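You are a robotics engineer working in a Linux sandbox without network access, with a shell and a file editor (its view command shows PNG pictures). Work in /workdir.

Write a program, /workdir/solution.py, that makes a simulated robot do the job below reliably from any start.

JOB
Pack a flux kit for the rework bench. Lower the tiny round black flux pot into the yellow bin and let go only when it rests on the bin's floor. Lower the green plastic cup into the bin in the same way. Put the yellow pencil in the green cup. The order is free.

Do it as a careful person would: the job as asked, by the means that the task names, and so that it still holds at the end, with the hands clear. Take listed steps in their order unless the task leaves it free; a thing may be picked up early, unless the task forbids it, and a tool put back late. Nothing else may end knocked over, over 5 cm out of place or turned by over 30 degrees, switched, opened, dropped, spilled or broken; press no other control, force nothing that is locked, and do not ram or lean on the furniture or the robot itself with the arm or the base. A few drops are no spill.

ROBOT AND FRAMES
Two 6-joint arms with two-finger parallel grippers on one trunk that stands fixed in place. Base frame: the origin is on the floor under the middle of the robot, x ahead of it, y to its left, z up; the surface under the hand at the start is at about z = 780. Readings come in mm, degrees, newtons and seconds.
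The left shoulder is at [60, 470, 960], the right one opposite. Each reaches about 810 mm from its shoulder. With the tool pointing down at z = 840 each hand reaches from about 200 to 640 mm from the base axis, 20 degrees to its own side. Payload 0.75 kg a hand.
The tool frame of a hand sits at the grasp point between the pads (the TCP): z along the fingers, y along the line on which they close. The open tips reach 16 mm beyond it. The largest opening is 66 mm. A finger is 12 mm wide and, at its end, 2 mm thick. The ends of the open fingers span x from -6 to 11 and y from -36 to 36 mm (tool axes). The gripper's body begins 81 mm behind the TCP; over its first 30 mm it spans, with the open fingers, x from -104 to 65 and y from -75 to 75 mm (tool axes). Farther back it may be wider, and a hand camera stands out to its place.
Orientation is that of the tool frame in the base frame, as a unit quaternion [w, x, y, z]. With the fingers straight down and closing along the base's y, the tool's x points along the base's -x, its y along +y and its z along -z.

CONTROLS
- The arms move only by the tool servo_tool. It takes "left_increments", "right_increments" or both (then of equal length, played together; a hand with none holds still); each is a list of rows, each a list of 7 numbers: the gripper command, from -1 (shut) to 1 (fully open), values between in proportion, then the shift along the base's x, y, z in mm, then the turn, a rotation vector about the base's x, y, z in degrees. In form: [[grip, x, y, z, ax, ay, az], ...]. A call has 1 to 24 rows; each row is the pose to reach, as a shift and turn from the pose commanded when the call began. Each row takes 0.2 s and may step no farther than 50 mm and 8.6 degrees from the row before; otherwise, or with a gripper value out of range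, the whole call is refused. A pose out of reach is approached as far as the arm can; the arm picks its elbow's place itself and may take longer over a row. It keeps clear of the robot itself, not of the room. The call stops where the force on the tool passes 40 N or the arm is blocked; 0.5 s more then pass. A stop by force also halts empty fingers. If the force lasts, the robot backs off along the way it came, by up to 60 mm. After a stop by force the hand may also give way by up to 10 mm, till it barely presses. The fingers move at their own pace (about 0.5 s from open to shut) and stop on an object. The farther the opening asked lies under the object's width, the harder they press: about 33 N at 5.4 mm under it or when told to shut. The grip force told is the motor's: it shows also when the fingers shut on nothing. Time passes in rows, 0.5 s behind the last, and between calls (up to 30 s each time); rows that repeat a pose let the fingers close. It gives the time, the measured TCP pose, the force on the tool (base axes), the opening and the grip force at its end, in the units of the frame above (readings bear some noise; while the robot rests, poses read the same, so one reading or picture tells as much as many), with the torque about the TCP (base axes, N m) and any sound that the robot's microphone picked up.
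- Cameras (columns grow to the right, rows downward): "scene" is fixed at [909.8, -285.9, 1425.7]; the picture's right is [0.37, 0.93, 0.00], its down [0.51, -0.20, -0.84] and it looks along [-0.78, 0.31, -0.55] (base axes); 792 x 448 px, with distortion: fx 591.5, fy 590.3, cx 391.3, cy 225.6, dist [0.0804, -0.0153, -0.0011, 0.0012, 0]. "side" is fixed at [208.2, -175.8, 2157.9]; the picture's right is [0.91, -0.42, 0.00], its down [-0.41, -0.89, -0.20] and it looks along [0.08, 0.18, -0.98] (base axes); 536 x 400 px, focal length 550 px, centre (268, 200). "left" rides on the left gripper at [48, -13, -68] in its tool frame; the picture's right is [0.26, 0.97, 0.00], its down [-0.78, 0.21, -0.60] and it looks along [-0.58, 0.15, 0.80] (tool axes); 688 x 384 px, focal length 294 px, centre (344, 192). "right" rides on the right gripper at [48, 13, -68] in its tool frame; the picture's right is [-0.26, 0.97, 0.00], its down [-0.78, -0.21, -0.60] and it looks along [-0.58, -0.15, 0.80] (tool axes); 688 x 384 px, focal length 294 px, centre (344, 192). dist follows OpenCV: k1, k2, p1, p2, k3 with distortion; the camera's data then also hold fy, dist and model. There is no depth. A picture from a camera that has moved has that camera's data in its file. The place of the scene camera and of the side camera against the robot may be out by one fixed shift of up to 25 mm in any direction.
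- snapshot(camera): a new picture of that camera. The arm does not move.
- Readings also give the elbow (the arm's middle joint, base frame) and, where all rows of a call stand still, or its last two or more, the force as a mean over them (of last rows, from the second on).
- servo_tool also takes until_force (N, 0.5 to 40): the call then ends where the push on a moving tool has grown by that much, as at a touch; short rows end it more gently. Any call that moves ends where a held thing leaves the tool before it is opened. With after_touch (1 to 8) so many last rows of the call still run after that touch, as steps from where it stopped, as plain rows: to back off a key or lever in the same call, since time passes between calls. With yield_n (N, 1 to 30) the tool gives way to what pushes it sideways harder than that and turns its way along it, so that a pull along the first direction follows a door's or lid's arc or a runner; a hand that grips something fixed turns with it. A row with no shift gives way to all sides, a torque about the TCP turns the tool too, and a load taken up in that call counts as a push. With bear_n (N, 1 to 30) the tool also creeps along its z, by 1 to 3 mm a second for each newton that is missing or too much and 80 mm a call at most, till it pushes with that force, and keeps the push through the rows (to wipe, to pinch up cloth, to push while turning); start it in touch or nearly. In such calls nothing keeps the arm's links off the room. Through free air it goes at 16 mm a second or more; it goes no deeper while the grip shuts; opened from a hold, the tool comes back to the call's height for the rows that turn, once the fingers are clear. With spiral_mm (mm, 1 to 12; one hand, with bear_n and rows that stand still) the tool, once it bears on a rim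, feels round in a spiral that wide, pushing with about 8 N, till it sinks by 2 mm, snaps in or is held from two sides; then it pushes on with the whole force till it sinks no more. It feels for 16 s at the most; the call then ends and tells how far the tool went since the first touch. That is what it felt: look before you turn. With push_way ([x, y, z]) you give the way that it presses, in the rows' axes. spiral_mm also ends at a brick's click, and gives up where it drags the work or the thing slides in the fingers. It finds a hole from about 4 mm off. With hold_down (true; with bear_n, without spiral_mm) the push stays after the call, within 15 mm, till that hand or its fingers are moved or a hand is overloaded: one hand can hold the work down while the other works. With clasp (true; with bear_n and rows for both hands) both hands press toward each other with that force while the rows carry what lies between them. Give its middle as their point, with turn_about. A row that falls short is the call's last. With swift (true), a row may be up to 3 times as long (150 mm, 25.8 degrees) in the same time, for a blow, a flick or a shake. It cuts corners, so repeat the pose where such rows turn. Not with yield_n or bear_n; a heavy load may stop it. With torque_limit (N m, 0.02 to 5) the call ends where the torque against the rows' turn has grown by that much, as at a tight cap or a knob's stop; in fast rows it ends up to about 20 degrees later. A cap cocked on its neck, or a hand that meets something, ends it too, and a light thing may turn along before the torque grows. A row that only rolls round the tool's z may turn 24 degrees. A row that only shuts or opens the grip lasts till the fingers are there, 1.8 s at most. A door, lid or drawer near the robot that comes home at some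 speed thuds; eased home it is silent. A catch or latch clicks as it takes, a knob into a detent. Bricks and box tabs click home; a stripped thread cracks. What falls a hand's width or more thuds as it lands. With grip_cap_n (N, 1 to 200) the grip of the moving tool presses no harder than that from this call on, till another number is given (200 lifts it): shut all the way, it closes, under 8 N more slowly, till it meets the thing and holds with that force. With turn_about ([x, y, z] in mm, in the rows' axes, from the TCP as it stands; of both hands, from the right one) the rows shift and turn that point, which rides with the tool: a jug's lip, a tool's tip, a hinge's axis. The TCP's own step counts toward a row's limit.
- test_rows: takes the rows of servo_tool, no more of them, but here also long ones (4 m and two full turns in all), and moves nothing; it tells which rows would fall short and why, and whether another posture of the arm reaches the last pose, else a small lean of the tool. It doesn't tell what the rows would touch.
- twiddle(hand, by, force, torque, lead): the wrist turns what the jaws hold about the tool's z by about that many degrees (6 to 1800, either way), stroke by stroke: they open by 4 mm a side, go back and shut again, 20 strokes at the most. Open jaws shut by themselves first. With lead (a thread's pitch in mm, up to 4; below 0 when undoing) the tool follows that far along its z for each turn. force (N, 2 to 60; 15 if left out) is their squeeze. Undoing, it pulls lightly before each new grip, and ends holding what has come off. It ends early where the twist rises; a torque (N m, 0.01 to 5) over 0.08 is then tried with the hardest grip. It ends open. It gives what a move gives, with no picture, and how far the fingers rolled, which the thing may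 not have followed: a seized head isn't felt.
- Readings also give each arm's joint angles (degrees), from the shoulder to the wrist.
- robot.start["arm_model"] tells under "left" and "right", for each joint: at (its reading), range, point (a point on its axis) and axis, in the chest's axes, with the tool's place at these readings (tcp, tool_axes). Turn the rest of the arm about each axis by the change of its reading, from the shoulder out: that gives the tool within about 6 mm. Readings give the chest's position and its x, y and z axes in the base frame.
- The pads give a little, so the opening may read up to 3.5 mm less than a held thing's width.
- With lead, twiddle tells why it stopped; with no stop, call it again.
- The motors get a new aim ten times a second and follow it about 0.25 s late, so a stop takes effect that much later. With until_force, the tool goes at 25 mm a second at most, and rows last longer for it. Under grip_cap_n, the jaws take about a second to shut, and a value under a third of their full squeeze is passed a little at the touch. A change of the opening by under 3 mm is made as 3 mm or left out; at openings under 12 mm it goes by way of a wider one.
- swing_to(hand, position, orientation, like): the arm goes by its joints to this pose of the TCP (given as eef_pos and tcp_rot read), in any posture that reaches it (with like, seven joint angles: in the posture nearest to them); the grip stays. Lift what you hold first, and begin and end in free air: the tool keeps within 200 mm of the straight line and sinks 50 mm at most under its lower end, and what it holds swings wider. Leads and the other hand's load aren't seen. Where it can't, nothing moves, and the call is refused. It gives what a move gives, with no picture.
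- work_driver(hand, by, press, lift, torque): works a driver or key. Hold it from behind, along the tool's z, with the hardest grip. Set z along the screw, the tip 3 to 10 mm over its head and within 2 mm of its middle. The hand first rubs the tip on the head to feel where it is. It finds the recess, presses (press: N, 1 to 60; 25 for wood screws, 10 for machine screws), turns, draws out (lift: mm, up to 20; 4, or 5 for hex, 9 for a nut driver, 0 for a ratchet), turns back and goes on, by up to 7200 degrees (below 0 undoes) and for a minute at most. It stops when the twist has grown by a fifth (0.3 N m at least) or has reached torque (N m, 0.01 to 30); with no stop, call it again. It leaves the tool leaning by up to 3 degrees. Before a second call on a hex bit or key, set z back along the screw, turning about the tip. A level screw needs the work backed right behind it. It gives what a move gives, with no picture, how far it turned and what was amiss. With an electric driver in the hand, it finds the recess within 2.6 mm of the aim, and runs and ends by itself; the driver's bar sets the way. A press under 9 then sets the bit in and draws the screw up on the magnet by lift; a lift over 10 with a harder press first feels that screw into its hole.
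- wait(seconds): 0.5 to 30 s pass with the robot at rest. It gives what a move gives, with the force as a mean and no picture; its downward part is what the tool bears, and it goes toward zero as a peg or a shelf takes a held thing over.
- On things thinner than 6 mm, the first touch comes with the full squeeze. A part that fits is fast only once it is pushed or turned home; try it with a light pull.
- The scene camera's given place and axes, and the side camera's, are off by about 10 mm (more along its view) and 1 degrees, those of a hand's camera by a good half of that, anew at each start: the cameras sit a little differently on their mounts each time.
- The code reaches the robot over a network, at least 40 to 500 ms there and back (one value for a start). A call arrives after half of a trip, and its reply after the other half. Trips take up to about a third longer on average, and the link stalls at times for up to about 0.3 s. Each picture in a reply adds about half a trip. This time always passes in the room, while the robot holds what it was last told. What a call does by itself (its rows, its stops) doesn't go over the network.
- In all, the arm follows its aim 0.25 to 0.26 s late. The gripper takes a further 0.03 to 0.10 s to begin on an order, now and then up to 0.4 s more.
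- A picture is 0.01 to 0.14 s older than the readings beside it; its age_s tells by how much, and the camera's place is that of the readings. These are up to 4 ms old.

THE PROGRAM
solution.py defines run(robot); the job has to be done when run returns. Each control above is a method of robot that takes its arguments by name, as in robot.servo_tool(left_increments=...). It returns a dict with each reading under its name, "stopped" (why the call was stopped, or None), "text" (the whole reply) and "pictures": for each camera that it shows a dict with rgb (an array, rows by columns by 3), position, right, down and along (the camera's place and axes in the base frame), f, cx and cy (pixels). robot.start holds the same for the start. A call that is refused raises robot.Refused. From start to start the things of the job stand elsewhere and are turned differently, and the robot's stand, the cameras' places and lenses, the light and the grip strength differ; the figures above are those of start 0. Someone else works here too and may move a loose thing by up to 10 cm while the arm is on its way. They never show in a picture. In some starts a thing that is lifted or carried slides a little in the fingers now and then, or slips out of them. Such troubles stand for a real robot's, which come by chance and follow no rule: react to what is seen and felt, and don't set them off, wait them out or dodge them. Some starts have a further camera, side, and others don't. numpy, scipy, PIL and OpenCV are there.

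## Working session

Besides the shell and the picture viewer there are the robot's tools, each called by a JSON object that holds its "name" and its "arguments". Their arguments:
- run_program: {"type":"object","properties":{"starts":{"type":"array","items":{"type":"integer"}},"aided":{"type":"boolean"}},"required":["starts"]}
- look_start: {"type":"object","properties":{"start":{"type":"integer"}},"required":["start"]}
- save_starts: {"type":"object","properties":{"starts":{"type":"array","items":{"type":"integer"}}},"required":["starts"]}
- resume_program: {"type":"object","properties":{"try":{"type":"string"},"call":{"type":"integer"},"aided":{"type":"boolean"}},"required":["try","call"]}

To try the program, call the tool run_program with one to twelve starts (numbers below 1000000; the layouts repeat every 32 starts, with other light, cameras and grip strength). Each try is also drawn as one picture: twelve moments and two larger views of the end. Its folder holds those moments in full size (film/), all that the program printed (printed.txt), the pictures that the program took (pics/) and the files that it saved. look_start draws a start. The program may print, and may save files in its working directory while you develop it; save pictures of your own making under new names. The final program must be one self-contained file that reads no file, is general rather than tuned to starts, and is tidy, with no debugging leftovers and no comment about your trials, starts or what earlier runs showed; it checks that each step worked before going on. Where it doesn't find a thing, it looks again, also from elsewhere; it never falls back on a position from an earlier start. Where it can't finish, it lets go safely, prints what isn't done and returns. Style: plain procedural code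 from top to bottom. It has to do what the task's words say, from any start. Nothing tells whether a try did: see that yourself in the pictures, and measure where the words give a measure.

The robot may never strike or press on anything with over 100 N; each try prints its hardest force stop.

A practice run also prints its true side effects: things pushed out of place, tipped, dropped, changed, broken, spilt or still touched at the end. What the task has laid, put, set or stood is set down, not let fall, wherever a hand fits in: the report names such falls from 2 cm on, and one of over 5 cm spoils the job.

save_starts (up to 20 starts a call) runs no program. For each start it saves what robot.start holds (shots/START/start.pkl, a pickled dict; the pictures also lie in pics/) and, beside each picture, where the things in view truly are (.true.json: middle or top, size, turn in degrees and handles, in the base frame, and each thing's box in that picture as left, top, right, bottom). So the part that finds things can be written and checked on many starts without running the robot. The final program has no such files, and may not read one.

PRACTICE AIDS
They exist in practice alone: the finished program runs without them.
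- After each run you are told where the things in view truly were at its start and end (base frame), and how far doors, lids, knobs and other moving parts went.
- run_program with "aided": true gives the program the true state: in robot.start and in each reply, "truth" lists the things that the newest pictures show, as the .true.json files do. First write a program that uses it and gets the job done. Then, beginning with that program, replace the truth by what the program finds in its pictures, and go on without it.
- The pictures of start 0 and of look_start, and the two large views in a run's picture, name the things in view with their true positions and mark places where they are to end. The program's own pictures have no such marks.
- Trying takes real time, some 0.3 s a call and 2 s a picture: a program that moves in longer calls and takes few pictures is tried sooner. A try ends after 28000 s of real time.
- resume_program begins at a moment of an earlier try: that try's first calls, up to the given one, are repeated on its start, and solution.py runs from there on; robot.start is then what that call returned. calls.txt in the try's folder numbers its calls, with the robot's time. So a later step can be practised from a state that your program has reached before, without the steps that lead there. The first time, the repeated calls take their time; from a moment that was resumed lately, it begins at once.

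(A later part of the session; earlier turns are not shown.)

```bash
cd /workdir && cat src/c_see.py
```

```text
# ---------------------------------------------------------------- the things and how they are found

# Walls of the bin in its own frame (x0, x1, y0, y1, z0, z1); its low front lies towards -y.
BIN_BOXES = np.array([[-73.5, 73.5, -116, 116, 0, 3], [-73.5, -70, -116, 116, 0, 125], [70, 73.5, -116, 116, 0, 125],
                      [-73.5, 73.5, 112, 116, 0, 125], [-73.5, 73.5, 100, 116, 110, 125],
                      [-73.5, 73.5, -116, -112, 0, 65], [-73.5, -60, -116, -112, 0, 125],
                      [60, 73.5, -116, -112, 0, 125]], float)
BIN_FLOOR = TABLE + 4
CUP_HEIGHT, CUP_TOP, CUP_FOOT, CUP_FLOOR = 105.0, 34.8, 25.3, 3.0
POT_HEIGHT, POT_RADIUS = 18.0, 10.5
PENCIL_LENGTH, PENCIL_RADIUS = 83.0, 3.7
MAP = np.array([[150.0, -640.0], [760.0, 640.0]])     # the part of the table that the hands work over


def circle(radius, z, count=24):
    return radius * heading(np.arange(count) * 360 / count) + z * UP


SHAPES = {"bin": [np.array(list(itertools.product(*box.reshape(3, 2)))) for box in BIN_BOXES],
          "cup": [np.vstack([circle(CUP_FOOT, 0), circle(CUP_TOP, CUP_HEIGHT, 40)])],
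          "pot": [np.vstack([circle(POT_RADIUS - 0.8, 0), circle(POT_RADIUS, POT_HEIGHT)])],
          "pencil": [np.vstack([circle(radius, x, 6) for radius, x in ((PENCIL_RADIUS, -PENCIL_LENGTH / 2),
                               (PENCIL_RADIUS, PENCIL_LENGTH / 2 - 7), (1.5, PENCIL_LENGTH / 2))])[:, ::-1]
                     + PENCIL_RADIUS * UP]}


def placed(points, place):
    """Points of a thing's own frame in the base frame; a place is (x, y, z of its foot, yaw)."""
    return points @ turn("z", place[3]).T + place[:3]


def local(points, place):
    return (points - place[:3]) @ turn("z", place[3])


def tints(view):
    """Per pixel, how much it looks like each thing: for the bin and the cup from -1 (no) to 1 (yes)."""
    if "tints" not in view:
        red, green, blue = np.moveaxis(cv2.GaussianBlur(view["rgb"].astype(np.float32), (0, 0), 0.7), -1, 0)
        ruddy, sunny = np.log((red + 4) / (green + 4)), np.log((green + 4) / (blue + 4))
        cup = np.clip(np.minimum.reduce([(np.where(red < 50, 0.25, 0.12) * sunny - ruddy) / 0.15, (sunny + 0.05) / 0.1,
                                         (120 - green) / 20, (90 - red) / 20]), -1, 1)
        cup[(cup < 0) & (red < 30)] *= 0.2
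        yellow = np.minimum.reduce([(sunny - 1.95 * ruddy - 0.27) / 0.15, (ruddy + 0.15) / 0.1, (red - 40) / 10])
        view["tints"] = {"bin": np.clip(yellow, -1, 1) * (cup < 0), "cup": cup,
                         "warm": np.log((red + 20) / (blue + 20)), "light": np.log(green + 12),
                         "yellow": np.log(np.maximum(green - blue, 0) + 12)}
    return view["tints"]


def over_bin(points):
    return (abs(local(points, world["bin"])[..., :2]) < (70, 112)).all(-1)


def unhidden(view, level):
    """The pixels of a view in which neither the fingers nor the bin or the cup cover what lies at a level."""
    free = view["free"].copy()
    for name in {"bin", "cup"} & set(world):
        for part in SHAPES[name]:
            if TABLE + part[:, 2].max() > level:
                free &= ~outline_mask(view, placed(part, world[name]), 3)
    return free


def table_grid(low, high, z, pitch):
    x, y = np.meshgrid(np.arange(low[0], high[0], pitch), np.arange(low[1], high[1], pitch), indexing="ij")
    return np.dstack([x, y, np.full(x.shape, z)])


def laid_flat(view, image, free, grid):
    """An image as seen from straight above on a grid, and a weight: 0 where unseen, more where seen from near."""
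    pixels, depth = project(view, grid)
    pixels = pixels.astype(np.float32)
    seen = cv2.remap(free.astype(np.float32), pixels, None, cv2.INTER_LINEAR) > 0.99
    sight = view["pose"][1] - grid
    distance = np.linalg.norm(sight, axis=-1)
    weight = seen * (depth > 20) * np.clip(sight[..., 2] / distance, 0, 1) ** 2 * 250 / np.maximum(distance, 150)
    return cv2.remap(image, pixels, None, cv2.INTER_LINEAR, borderMode=cv2.BORDER_REPLICATE), weight


def blur(image, sigma):
    return cv2.GaussianBlur(image.astype(np.float32), (0, 0), sigma)


def coverage(name, place, scenes):
    """How much of a thing's colour its outline at a place takes in, and how much of that outline is in sight."""
    parts = [placed(part, place) for part in SHAPES[name]]
    found = seen = 0.0
    for view, tint, free in scenes:
        mask = np.zeros(tint.shape, np.uint8)
        for part in parts:
            mask |= outline_mask(view, part)
        found += cv2.mean(tint, mask)[0] * cv2.countNonZero(mask)
        seen += cv2.countNonZero(mask & free)
    return found, seen


def scene_of(name, view):
    """A view with a thing's tint in it; the pot and the pencil are told from what lies round their last place."""
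    tint, free = tints(view), view["free"]
    if name in ("bin", "cup"):
        image, free = tint[name], free & ((tint["bin"] <= 0) | (name == "bin"))
    else:
        near = outline_mask(view, placed(SHAPES[name][0], world[name]), 45) & free
        near = near if near.any() else free
        if name == "pot":
            image = 2 - 4 * tint["warm"] / max(np.percentile(tint["warm"][near], 75), 0.25)
            image = np.minimum(image, (np.percentile(tint["light"][near], 75) + 0.5 - tint["light"]) / 0.2)
        else:
            image = (tint["yellow"] - np.median(tint["yellow"][near]) - 0.3) / 0.15
    return view, (np.clip(image, -1, 1) * free).astype(np.float32), free.astype(np.uint8)


def fit_outline(name, place, scenes, step):
    """Moves a place until the thing's outline covers its colour best in all views."""
    free = [0, 1, 3] if name in ("bin", "pencil") else [0, 1]

    def shifted(x):
        return place + x @ np.eye(4)[free]

    simplex = np.vstack([np.zeros(len(free)), step * np.diag([1, 1, 0.5][:len(free)])])
    best = minimize(lambda x: -coverage(name, shifted(x), scenes)[0], simplex[0], method="Nelder-Mead",
                    options={"initial_simplex": simplex, "xatol": step / 30, "fatol": np.inf, "maxfev": 150})
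    return shifted(best.x)


def find_vessel(name, group, low, high):
    """The place of the bin or the cup within a rectangle of the table, or None."""
    scenes = [scene_of(name, view) for view in group]
    size = {"bin": 40.0, "cup": 10.0}[name]
    total, weights = 0.0, 0.2
    for height in (30, 60, 90):
        grid = table_grid(np.array(low) - 3 * size, np.array(high) + 3 * size, TABLE + height, 4.0)
        for view, tint, free in scenes:
            flat, weight = laid_flat(view, tint, free, grid)
            total, weights = total + flat * weight, weights + weight
    votes = blur(total / weights, size / 4)
    x, y = grid[np.unravel_index(votes.argmax(), votes.shape)][:2]
    seeds = [np.array([x, y, TABLE, yaw]) for yaw in (range(0, 360, 15) if name == "bin" else [0])]
    if name in world:
        seeds.append(np.r_[world[name][:2], TABLE, world[name][3]])
    place = fit_outline(name, max(seeds, key=lambda seed: coverage(name, seed, scenes)[0]), scenes, 15.0)
    if name == "bin":
        place = max((place, place + [0, 0, 0, 180]), key=lambda seed: coverage(name, seed, scenes)[0])
    place = fit_outline(name, place, scenes, 4.0)
    found, seen = coverage(name, place, scenes)
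    return place if seen > 1500 and found > 0.3 * seen else None


def silhouette(view, points):
    """Spots along the outline of a convex thing in a view, and the directions across it in the picture."""
    pixels = project(view, points)[0]
    corners = cv2.convexHull(pixels.astype(np.float32), returnPoints=False).ravel()
    spots, across = [], []
    for a, b in zip(corners, np.roll(corners, 1)):
        side = pixels[b] - pixels[a]
        count = int(min(np.linalg.norm(side), 600) / 3) + 1
        spots.append(points[a] + (np.arange(count)[:, None] + 0.5) / count * (points[b] - points[a]))
        across.append(np.tile(unit(side[::-1] * [1, -1]), (count, 1)))
    return np.vstack(spots), np.vstack(across)


def edge_strength(view, spots, across, width):
    """How sharply the colour changes across outlines, from 0 to 1."""
    pixels = project(view, spots)[0]
    light, warm = (sample(image, pixels + width * across) - sample(image, pixels - width * across)
                   for image in (tints(view)["light"], tints(view)["warm"]))
    seen = sample(view["free"].astype(np.float32), pixels, "constant")
    return (np.tanh(np.hypot(light, 2 * warm) / 0.4) * seen).sum(-1) / (seen.sum(-1) + 10)


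def fit_edges(name, place, view):
    """Shifts a place by up to a centimetre so that the thing's outline lies on the edges in a close view.
    Returns None where no sharp outline with the thing's colour in it is there."""
    for step, reach, width in ((1.0, 10, 3.0), (0.3, 5, 1.5)):
        spots, across = silhouette(view, placed(SHAPES[name][0], place))
        shifts = step * np.array(list(itertools.product(*[range(-reach, reach + 1)] * 2, [0])))
        strength = edge_strength(view, spots + shifts[:, None], across, width)
        place = place + np.r_[shifts[strength.argmax()], 0]
    found, seen = coverage(name, place, [scene_of(name, view)])
    return place if strength.max() > 0.45 and found > -0.2 * seen else None


def fit_held_cup(view, load):
    """The points of a held cup in the tool frame, turned and slid so that its outline and rim lie on a view's edges."""
    rotation, position = view["tool"]
    likely = np.array([4, 10, 4, 5, 1.5, 5])        # it turns most easily about the closing line, and slides across it
    random, fits = np.random.default_rng(0), []

    def moved(points, x):
        return points @ Rotation.from_rotvec(-x[..., :3], degrees=True).as_matrix() + x[..., None, 3:]

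    for pivot in (-15, 0, 15):
        mean, spread = pivot * np.eye(6)[1], np.diag(likely ** 2)
        for width in (10, 8, 6, 5, 4, 3, 2, 2):
            shape = position + moved(load, mean) @ rotation.T
            spots, across = (np.vstack(part)[::2] for part in zip(silhouette(view, shape), silhouette(view, shape[24:])))
            spots = Rotation.from_rotvec(-mean[:3], degrees=True).apply((spots - position) @ rotation - mean[3:])
            x = random.multivariate_normal(mean, spread, 500)
            scores = (edge_strength(view, position + moved(spots, x) @ rotation.T, across, width)
                      - 0.003 * ((x / likely) ** 2).sum(1))
            best = x[np.argsort(scores)[-25:]]
            mean, spread = best.mean(0), 1.6 * np.cov(best.T)
        fits.append((scores.max(), mean))
    score, x = max(fits, key=lambda fit: fit[0])
    return moved(load, x) if score > 0.55 else load


def bin_has_moved(view):
    """Whether much more yellow lies within the bin's outline at another place than at its last one."""
    scenes = [(view, np.maximum(tint, 0), free) for _, tint, free in [scene_of("bin", view)]]
    before = coverage("bin", world["bin"], scenes)[0]
    after = coverage("bin", fit_outline("bin", world["bin"], scenes, 30.0), scenes)[0]
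    return after > 1.05 * before + 50


def pencil_in_cup(view):
    """Whether something of the pencil's colour, which is orange in the cup's shade, shows within the cup's rim."""
    opening = outline_mask(view, placed(circle(CUP_TOP - 4, CUP_HEIGHT), world["cup"])) & view["free"]
    red, green, blue = np.log(blur(view["rgb"], 1.0)[opening] + 10).T
    return opening.any() and np.percentile(red - green - 0.2 * (green - blue), 98) > 0.05


def standing_out(tint, rank, group, grid, level):
    """Top views of how a tint differs from its percentile nearby, of that percentile, and of the views' weight."""
    total, around, weights = 0.0, 0.0, 1e-3
    for view in group:
        flat, weight = laid_flat(view, tints(view)[tint], unhidden(view, level), grid)
        weight *= (level == TABLE) | over_bin(grid)
        coarse, seen = flat[3::7, 3::7], weight[3::7, 3::7] > 0
        if seen.any():
            filled = np.where(seen, coarse, blur(coarse * seen, 4) / np.maximum(blur(seen, 4), 1e-4))
            ground = cv2.resize(percentile_filter(filled, rank, size=11), flat.shape[::-1])
            total, around, weights = total + (flat - ground) * weight, around + ground * weight, weights + weight
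    return tuple(np.broadcast_to(image, grid.shape[:2]) for image in (total / weights, around / weights, weights))


def blobs(image, level, grid):
    """For each patch above a level: its middle, the direction, length and width of its extent, and its mask."""
    count, labels, stats, _ = cv2.connectedComponentsWithStats((image > level).astype(np.uint8))
    for label in range(1, count):
        if 120 < stats[label, cv2.CC_STAT_AREA] < 1500:
            points = grid[labels == label][:, :2]
            middle = points.mean(0)
            axes = np.linalg.svd(points - middle, full_matrices=False)[2]
            low, high = np.percentile((points - middle) @ axes.T, [0.5, 99.5], axis=0)
            yield middle + (low[0] + high[0]) / 2 * axes[0], axes[0], *(high - low + 1), labels == label


def find_pot(group, low, high, level):
    """The place of the pot: a small, dark, colourless spot with the table's wood or the bin's floor round it."""
    grid = table_grid(low, high, level + POT_HEIGHT / 2, 1.0)
    warm, around, weights = standing_out("warm", 70, group, grid, level)
    light = standing_out("light", 50, group, grid, level)[0]
    if level == TABLE:
        spot = np.clip(-warm / np.maximum(around, 0.25), -1, 1)
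    else:
        spot = np.clip(2 * np.minimum(-light, 0.9 - warm - around), 0, 1)
    best, place = 0.3, None
    for middle, _, length, width, mask in blobs(blur(spot, 1.0), 0.4, grid):
        distance = np.linalg.norm(grid[..., :2] - middle, axis=-1)
        ring = (distance > 19) & (distance < 26) & (weights > 0.05)
        if 16 < width < 27 and length < 40 and ring.sum() > 450 and light[mask].mean() < 0.05:
            score = (spot[distance < 8].mean() - np.percentile(abs(spot[ring]), 65) - 0.01 * (length - width)
                     - 3 * max(0.4 - around[ring].mean(), 0) * (level == TABLE))
            if score > best:
                best, place = score, np.r_[middle, level, 0]
    return place


def find_pencil(group, low, high, level):
    """The place of the pencil, a light yellow stripe of its size; the yaw leads from its blunt end to its point."""
    grid = table_grid(low, high, level + PENCIL_RADIUS, 1.0)
    yellow = standing_out("yellow", 50, group, grid, level)[0]
    light = standing_out("light", 50, group, grid, level)[0]
    best, place = 0.3, None
    for middle, way, length, width, mask in blobs(blur(yellow, 0.8), 0.33, grid):
        ring = (cv2.dilate(mask.astype(np.uint8), np.ones((21, 21), np.uint8)) > 0) & (blur(mask, 2) < 0.02)
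        if abs(length - PENCIL_LENGTH) < 12 and 4 < width < 13 and light[mask].mean() > 0.15:
            score = yellow[mask].mean() - abs(yellow[ring]).mean()
            along = (grid[mask][:, :2] - middle) @ way
            ends = [yellow[mask][sign * along > length / 2 - 8].sum() for sign in (1, -1)]
            way = way if ends[0] < ends[1] else -way
            if score > best:
                best, place = score, np.r_[middle, level, np.degrees(np.arctan2(way[1], way[0]))]
    return place


def map_clutter(group):
    """Distances over the table from whatever else lies on it; the wider such a thing, the higher it is taken to be."""
    grid = table_grid(*MAP, TABLE, 4.0)
    flats = [laid_flat(view, np.dstack([tints(view)["warm"], tints(view)["light"]]), unhidden(view, TABLE), grid)
             for view in group]
    colours, weights = (np.array(part) for part in zip(*flats))
    warm, light = np.median(colours[(weights > 0.1) & (abs(grid[..., 0] - 400) < 100)], axis=0)
    wood = (colours[..., 0] > 0.6 * warm) & (colours[..., 1] < light + 0.4)
    other = (weights * wood).sum(0) < 0.22 * weights.sum(0)
    for name, reach in (("pot", (22, 22)), ("pencil", (55, 14))):
        if name in world:
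            other &= (abs(local(grid, world[name])[..., :2]) > reach).any(-1)
    other = cv2.morphologyEx(other.astype(np.uint8), cv2.MORPH_CLOSE, np.ones((3, 3), np.uint8))
    other = cv2.medianBlur(other, 3)
    state["clutter"] = []
    for height, core in ((22, 1), (62, 9)):
        mask = cv2.erode(other, np.ones((core, core), np.uint8))
        outside, inside = (cv2.distanceTransform(part, cv2.DIST_L2, 5) for part in (1 - mask, mask))
        state["clutter"].append((TABLE + height, 4 * np.clip(outside - inside, -50, 50)))
```

```bash
cd /workdir && cat src/d_plan.py
```

```text
# ---------------------------------------------------------------- choosing poses

SAFE = TABLE + 160        # whatever stays above this clears all things on the near part of the table
OPEN = {"pot": 46.0, "pencil": 34.0, "cup": 36.0}       # finger gaps for going round each thing
LOOSE = {"pot": 36.0, "pencil": 15.0, "cup": 24.0}      # and for letting it go
PAD_X = 3.2               # middle of the pads along the tool's x
# Boxes of the gripper's body in the tool frame: rail, its top plate, motor, camera housing and its lower corner.
BODY = [(-17, 17, -75, 75, -97, -70), (-30, 30, -35, 35, -97, -90), (-40, 12, -16, 16, -130, -84),
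        (-113, -62, -22, 22, -137, -113), (-108, -92, -22, 22, -113, -94)]


def hand_points(hand, gap):
    """Points on the fingers, and points on the rest of the hand, in the tool frame."""
    body = [np.array(list(itertools.product(*(np.linspace(a, b, int((b - a) / 30) + 2)
                                              for a, b in np.reshape(box, (3, 2)))))) for box in BODY]
    ball = unit(np.array([p for p in itertools.product((-1.0, 0, 1), repeat=3) if any(p)]))
    body.append([53, 14 if hand == "right" else -14, -77] + 14 * ball)
    body += [circle(42, z, 10) for z in (-130, -170, -210, -240)]
    return np.vstack([finger_corners(gap, side) for side in (-1, 1)]), np.vstack(body)


def beside_or_above(sideways, upward):
    """Distance from an upright prism, given the distances from its outline and from its top."""
    return np.hypot(np.maximum(sideways, 0), np.maximum(upward, 0)) + np.minimum(np.maximum(sideways, upward), 0)


def clearance(points, into=(), around=("bin", "cup")):
    """Distance of points from the robot's stand and from the things that they are to go into or around.
    All of these count as solid from their top down, so the way straight up from a clear point is clear too."""
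    x, y, z = np.moveaxis(points, -1, 0)
    gaps = [beside_or_above(x - 195, z - 840), beside_or_above(np.hypot(x - 60, abs(y) - 470) - 100, z - 1020)]
    for name in {*into, *around} & set(world):
        u, v, w = np.moveaxis(local(points, world[name]), -1, 0)
        if name == "bin":
            sideways = (np.minimum.reduce([70 - abs(u), v + 112, 100 - v]) if name in into
                        else beside_or_above(abs(u) - 75, abs(v) - 118))
            gaps.append(beside_or_above(sideways, w - 125))
        elif name == "cup":
            inner = np.interp(w, [0, CUP_HEIGHT], [CUP_FOOT, CUP_TOP]) - 2.3
            gaps.append(beside_or_above(inner - np.hypot(u, v) if name in into else np.hypot(u, v) - CUP_TOP,
                                        w - CUP_HEIGHT))
        else:
            gaps.append(beside_or_above(np.hypot(u, v) - POT_RADIUS, w - POT_HEIGHT))
    return np.minimum.reduce(gaps)


def clutter_clearance(points):
    cells = ((points[..., :2] - MAP[0]) / 4)[..., ::-1]
    return np.minimum.reduce([beside_or_above(sample(image, cells), points[..., 2] - top)
                              for top, image in state["clutter"]])


def raised(rotations, positions, points):
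    """Poses lifted as far as needed for the given tool-frame points to stay above the safe height."""
    lowest = positions[..., 2] + (rotations[..., 2, :] @ points.T).min(-1)
    return positions + np.maximum(SAFE - lowest, 0)[..., None] * UP


def within_reach(hand, rotations, positions):
    """Poses drawn in towards the shoulder, at the same height, where the arm would be nearly straight."""
    arm = arms[hand]
    wrist = positions - arm["hand"] * rotations[..., 2] - arm["shoulder"]
    most = np.sqrt(np.maximum((arm["upper"] + arm["fore"] - 16) ** 2 - wrist[..., 2:] ** 2, 0))
    level = wrist * [1, 1, 0]
    return positions - unit(level) * np.maximum(np.linalg.norm(level, axis=-1, keepdims=True) - most, 0)


def rate_poses(hand, rotations, positions, gap, load=NOTHING, carried=NOTHING, wanted=18.0, **obstacles):
    """Scores poses by their clearance, up to the wanted one, and by the arm's room to its limits.
    Poses that touch something, or that the arm can't reach from above, score minus infinity."""
    fingers, body = hand_points(hand, gap)
    points = np.vstack([body, fingers, load])
    above = raised(rotations, positions, np.vstack([points, carried]))
    drawn_in = within_reach(hand, rotations, above)
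    room = np.minimum(inverse(hand, rotations, positions)[1],
                      inverse(hand, rotations, drawn_in)[1] + 6 - 0.2 * np.linalg.norm(above - drawn_in, axis=1))
    scores = np.full(len(room), -np.inf)
    fit = np.flatnonzero(room > 8)
    for some in np.array_split(fit, len(fit) // 1000 + 1):
        spots = positions[some, None] + points @ np.swapaxes(rotations[some], 1, 2)
        free = np.minimum(clearance(spots, **obstacles).min(1), 2 * (spots[:, :len(body), 2].min(1) - TABLE - 4))
        scores[some] = np.where(free > 0.2 * wanted, 20 * np.minimum(free / wanted, 1) + 0.01 * free
                                + 0.5 * np.minimum(room[some], 14) + 0.02 * room[some], -np.inf)
        if not obstacles.get("into"):
            scores[some] += 0.8 * np.minimum(clutter_clearance(spots).min(1) - 14, 0)
    return scores


def combinations(*ranges):
    return [axis.ravel() for axis in np.meshgrid(*ranges, indexing="ij")]


def best_of(hand, rotations, positions, scores):
    """The best of the scored poses as a plan (score, rotation, position), but none that proved to be blocked."""
    for blocked_hand, rotation, position in state["blocked"]:
        alike = (np.linalg.norm(positions - position, axis=1) < 25) & ((rotations * rotation).sum((1, 2)) > 2.9)
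        scores = np.where(alike & (blocked_hand == hand), -np.inf, scores)
    best = scores.argmax()
    return scores[best], rotations[best], positions[best]


def pinch_point(rotations, height, tip_gap):
    """The point on the pads' middle line that is at a height over the table when the tips are tip_gap over it."""
    up = rotations[..., 2, :]
    corner = np.minimum(up[..., 0] * FINGER[0, 1], up[..., 0] * FINGER[0, 2]) + up[..., 2] * FINGER[0, 0]
    depth = (corner + height - tip_gap - up[..., 0] * PAD_X) / up[..., 2]
    return np.stack([np.full(depth.shape, PAD_X), np.zeros(depth.shape), depth], -1)


def tcp_for(rotations, point, target):
    """Where the TCP has to be for a point of the tool frame to lie on a target."""
    return target - np.einsum("...ij,...j->...i", rotations, np.broadcast_to(point, rotations.shape[:-1]))


def in_bin(name):
    return name in world and over_bin(world[name][:3])


def bin_round(name):
    """What a hand has to go into to get at a thing."""
    return ("bin",) if in_bin(name) else ()


def free_spots(near, count, around):
    """The spots of the table next to a point that have room to put something down on for a while.
    They keep farther from the table's edge than any of the things has been seen."""
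    x, y = combinations(np.arange(min(place[0] for place in world.values()) + 30, 560, 20), np.arange(-440, 441, 20))
    spots = np.c_[x, y, np.full(len(x), TABLE)]
    crowded = np.minimum(clearance(spots, around=around), clutter_clearance(spots)) < 55
    return spots[np.lexsort([np.linalg.norm(spots - near, axis=1), crowded])[:count]]


def pot_pinch(yaw, pitch, feet):
    rotations = facing(yaw, pitch)
    return rotations, tcp_for(rotations, pinch_point(rotations, 14, 8.5), feet + 14 * UP)


def plan_pot_pick(hand, pitch):
    poses = pot_pinch(np.arange(0, 360, 5), pitch, world["pot"][:3])
    return best_of(hand, *poses, rate_poses(hand, *poses, OPEN["pot"], into=bin_round("pot")))


def plan_pot_set(hand, pitch):
    """Where to set the pot down in the bin: away from where the cup will best go."""
    yaw, u, v = combinations(np.arange(0, 360, 10), np.arange(-48, 49, 4.0), np.arange(-36, 25, 10.0))
    feet = placed(np.c_[u, v, np.full(len(u), BIN_FLOOR - TABLE)], world["bin"])
    poses = pot_pinch(world["bin"][3] + yaw, pitch, feet)
    scores = rate_poses(hand, *poses, OPEN["pot"], into=("bin",))
    return best_of(hand, *poses, scores + 0.01 * (np.linalg.norm(feet - arms["left"]["shoulder"], axis=1) - 650))


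def pencil_pinch(way, pitch, spots, roll=0.0):
    """Poses with the tips on the table at spots under the pencil, the hand leaning back from the given way."""
    rotations = turn("z", way + 180 * (pitch > 0)) @ turn("x", roll) @ facing(0, pitch)
    corner = np.stack(np.broadcast_arrays(np.interp(pitch, [-15, 15], FINGER[0, [2, 1]]), 0, FINGER[0, 0]), -1)
    return rotations, tcp_for(rotations, corner, spots)


def plan_pencil_pick(hand):
    """A grip near one end with the hand leaning along the pencil, so that it can be stood nearly upright.
    The more the hand leans, and the nearer the end it holds, the deeper the pencil reaches into the cup."""
    by_point, pitch = combinations([0, 1], [-50, -45, -40, 35, 40])
    way = world["pencil"][3] + 180 * by_point
    spots = world["pencil"][:3] - heading(way) * (PENCIL_LENGTH / 2 - 10 - 2 * by_point)[:, None]
    poses = pencil_pinch(way, pitch, spots)
    scores = rate_poses(hand, *poses, OPEN["pencil"], wanted=14)
    return best_of(hand, *poses, scores + 0.4 * (abs(pitch) - 50) - 3 * by_point)


def plan_pencil_move(hand):
    """Plans to take the pencil in whatever way there is room for, and to lay it where the leaning grip has room."""
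    spots = free_spots(world["pencil"][:3], 60, ("bin", "cup", "pot"))
    ways, spot = combinations(np.arange(0, 360, 20), np.arange(len(spots)))
    spots = spots[spot]
    later = (rate_poses(hand, *pencil_pinch(ways, -50, spots - 32 * heading(ways)), OPEN["pencil"])
             - 0.01 * np.linalg.norm(spots - world["pencil"][:3], axis=1))
    flip, pitch, roll, along = combinations([0, 180], [-45, -30, -15, 0, 15, 30], [-16, -8, 0, 8, 16], [-26, -13, 0, 13, 26])
    way = world["pencil"][3]
    takes = pencil_pinch(way + flip, pitch, world["pencil"][:3] + along[:, None] * heading(way), roll)
    scores = rate_poses(hand, *takes, OPEN["pencil"], wanted=14) - 0.05 * abs(pitch) - 0.1 * abs(along) - 0.3 * abs(roll)
    take = best_of(hand, *takes, scores)
    k = np.linalg.norm(takes[1] - take[2], axis=1).argmin()
    lays = pencil_pinch(ways + flip[k], pitch[k], spots + along[k] * heading(ways), roll[k])
    lay = best_of(hand, *lays, (rate_poses(hand, *lays, OPEN["pencil"]) + later) / 2)
    return min(take[0], lay[0]), take, lay


def pencil_load(ends):
    return np.vstack([end + circle(PENCIL_RADIUS, 0, 6) for end in ends])


def plan_pencil_set(hand, ends):
    """A pose that stands the pencil, whose ends are given in the tool frame, as deep in the cup as the fingers fit."""
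    yaw, lean, aside, drop = combinations(np.arange(0, 360, 15), [12, 16, 20, 24, 28], [10, 14, 18, 22],
                                          np.arange(2, 30, 3.0))
    span = ends[1] - ends[0]
    side = np.sign(-span[0])
    rotations = facing(yaw, np.degrees(np.arctan2(-span[0], span[2])) - side * lean)
    ahead = side * (np.linalg.norm(span) * np.sin(np.radians(lean)) - aside)
    spots = world["cup"][:3] + heading(yaw) * ahead[:, None] + (CUP_FLOOR + drop)[:, None] * UP
    positions = tcp_for(rotations, ends[1], spots)
    scores = rate_poses(hand, rotations, positions, LOOSE["pencil"], pencil_load(ends), wanted=6,
                        into=("cup", *bin_round("cup")))
    return best_of(hand, rotations, positions, scores - 0.8 * drop)


def rim_pinch(pitch, side):
    """The cup's points in the tool frame when the fingers pinch its wall squarely, just under the rim."""
    slope = np.degrees(np.arctan2(CUP_TOP - CUP_FOOT, CUP_HEIGHT))
    rotation = turn("x", -side * slope) @ facing(0, pitch)
    spot = np.array([0, side * (CUP_TOP - 2.3), CUP_HEIGHT - 10])
    return (SHAPES["cup"][0] - tcp_for(rotation, pinch_point(rotation, 12, 0), spot)) @ rotation


def stood(load, yaw, feet):
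    """Poses that stand a cup, given by its points in the tool frame, upright on the feet."""
    foot = load[:24].mean(0)
    axis = unit(load[24:].mean(0) - foot)
    ahead = unit(np.cross([0, 1, 0], axis))
    rotations = turn("z", yaw) @ np.array([ahead, np.cross(axis, ahead), axis])
    return rotations, tcp_for(rotations, foot, feet)


def plan_cup_pick(hand, load):
    poses = stood(load, np.arange(0, 360, 10), world["cup"][:3])
    return best_of(hand, *poses, rate_poses(hand, *poses, OPEN["cup"], carried=load, into=bin_round("cup"),
                                            around=("bin",)))


def plan_cup_set(hand, load):
    yaw, u, v = combinations(np.arange(0, 360, 15), np.arange(-20, 21, 10.0), np.arange(-60, 51, 10.0))
    feet = placed(np.c_[u, v, np.full(len(u), BIN_FLOOR - TABLE)], world["bin"])
    poses = stood(load, yaw, feet)
    scores = rate_poses(hand, *poses, LOOSE["cup"], load, wanted=24, into=("bin",), around=("pot",))
    if in_bin("pot"):
        scores[np.linalg.norm(feet - world["pot"][:3], axis=1) < CUP_FOOT + POT_RADIUS] = -np.inf
    return best_of(hand, *poses, scores)


def plan_cup_move(hand, load):
    """Where to stand the cup on the table so that the other hand can take it from there too."""
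    shoulder = arms[other_hand(hand)]["shoulder"]
    spots = free_spots(shoulder, 400, ("bin", "pot"))
    yaw, spot = combinations(np.arange(0, 360, 30), np.arange(len(spots)))
    poses = stood(load, yaw, spots[spot])
    scores = rate_poses(hand, *poses, OPEN["cup"], load, wanted=28, around=("bin",))
    return best_of(hand, *poses, scores - 0.1 * np.maximum(np.linalg.norm(spots - shoulder, axis=1)[spot] - 540, 0))


def plan_look(hand, target, earlier):
    """A pose from which the hand's camera sees a spot from above, from another side than in the earlier views."""
    yaw, pitch = combinations(np.arange(0, 360, 15), [-30, -15, 0, 15])
    rotations = facing(yaw, pitch)
    camera = np.array([48.0, 13 if hand == "right" else -13, -68])
    sight = rotations @ unit(np.array([-0.3, -0.008 * camera[1], 1.0]))
    eyes = target - sight * ((SAFE + 110 + 25 * (len(earlier) % 3) - target[2]) / -sight[:, 2])[:, None]
    positions = tcp_for(rotations, camera, eyes)
    scores = rate_poses(hand, rotations, positions, MAX_GAP) - 25 * (1 + sight[:, 2])
    if (abs(local(target, world["bin"])[:2]) > (75, 118)).any():
        ray = target - sight[:, None] * np.linspace(25, 160, 10)[:, None]
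        scores += 0.5 * np.minimum(clearance(ray, around=("bin",)).min(1) - 25, 0)
    for view in earlier:
        scores -= 8 * np.maximum(rotations[:, :2, 0] @ view["tool"][0][:2, 0], 0)
    return best_of(hand, rotations, positions, scores)
```

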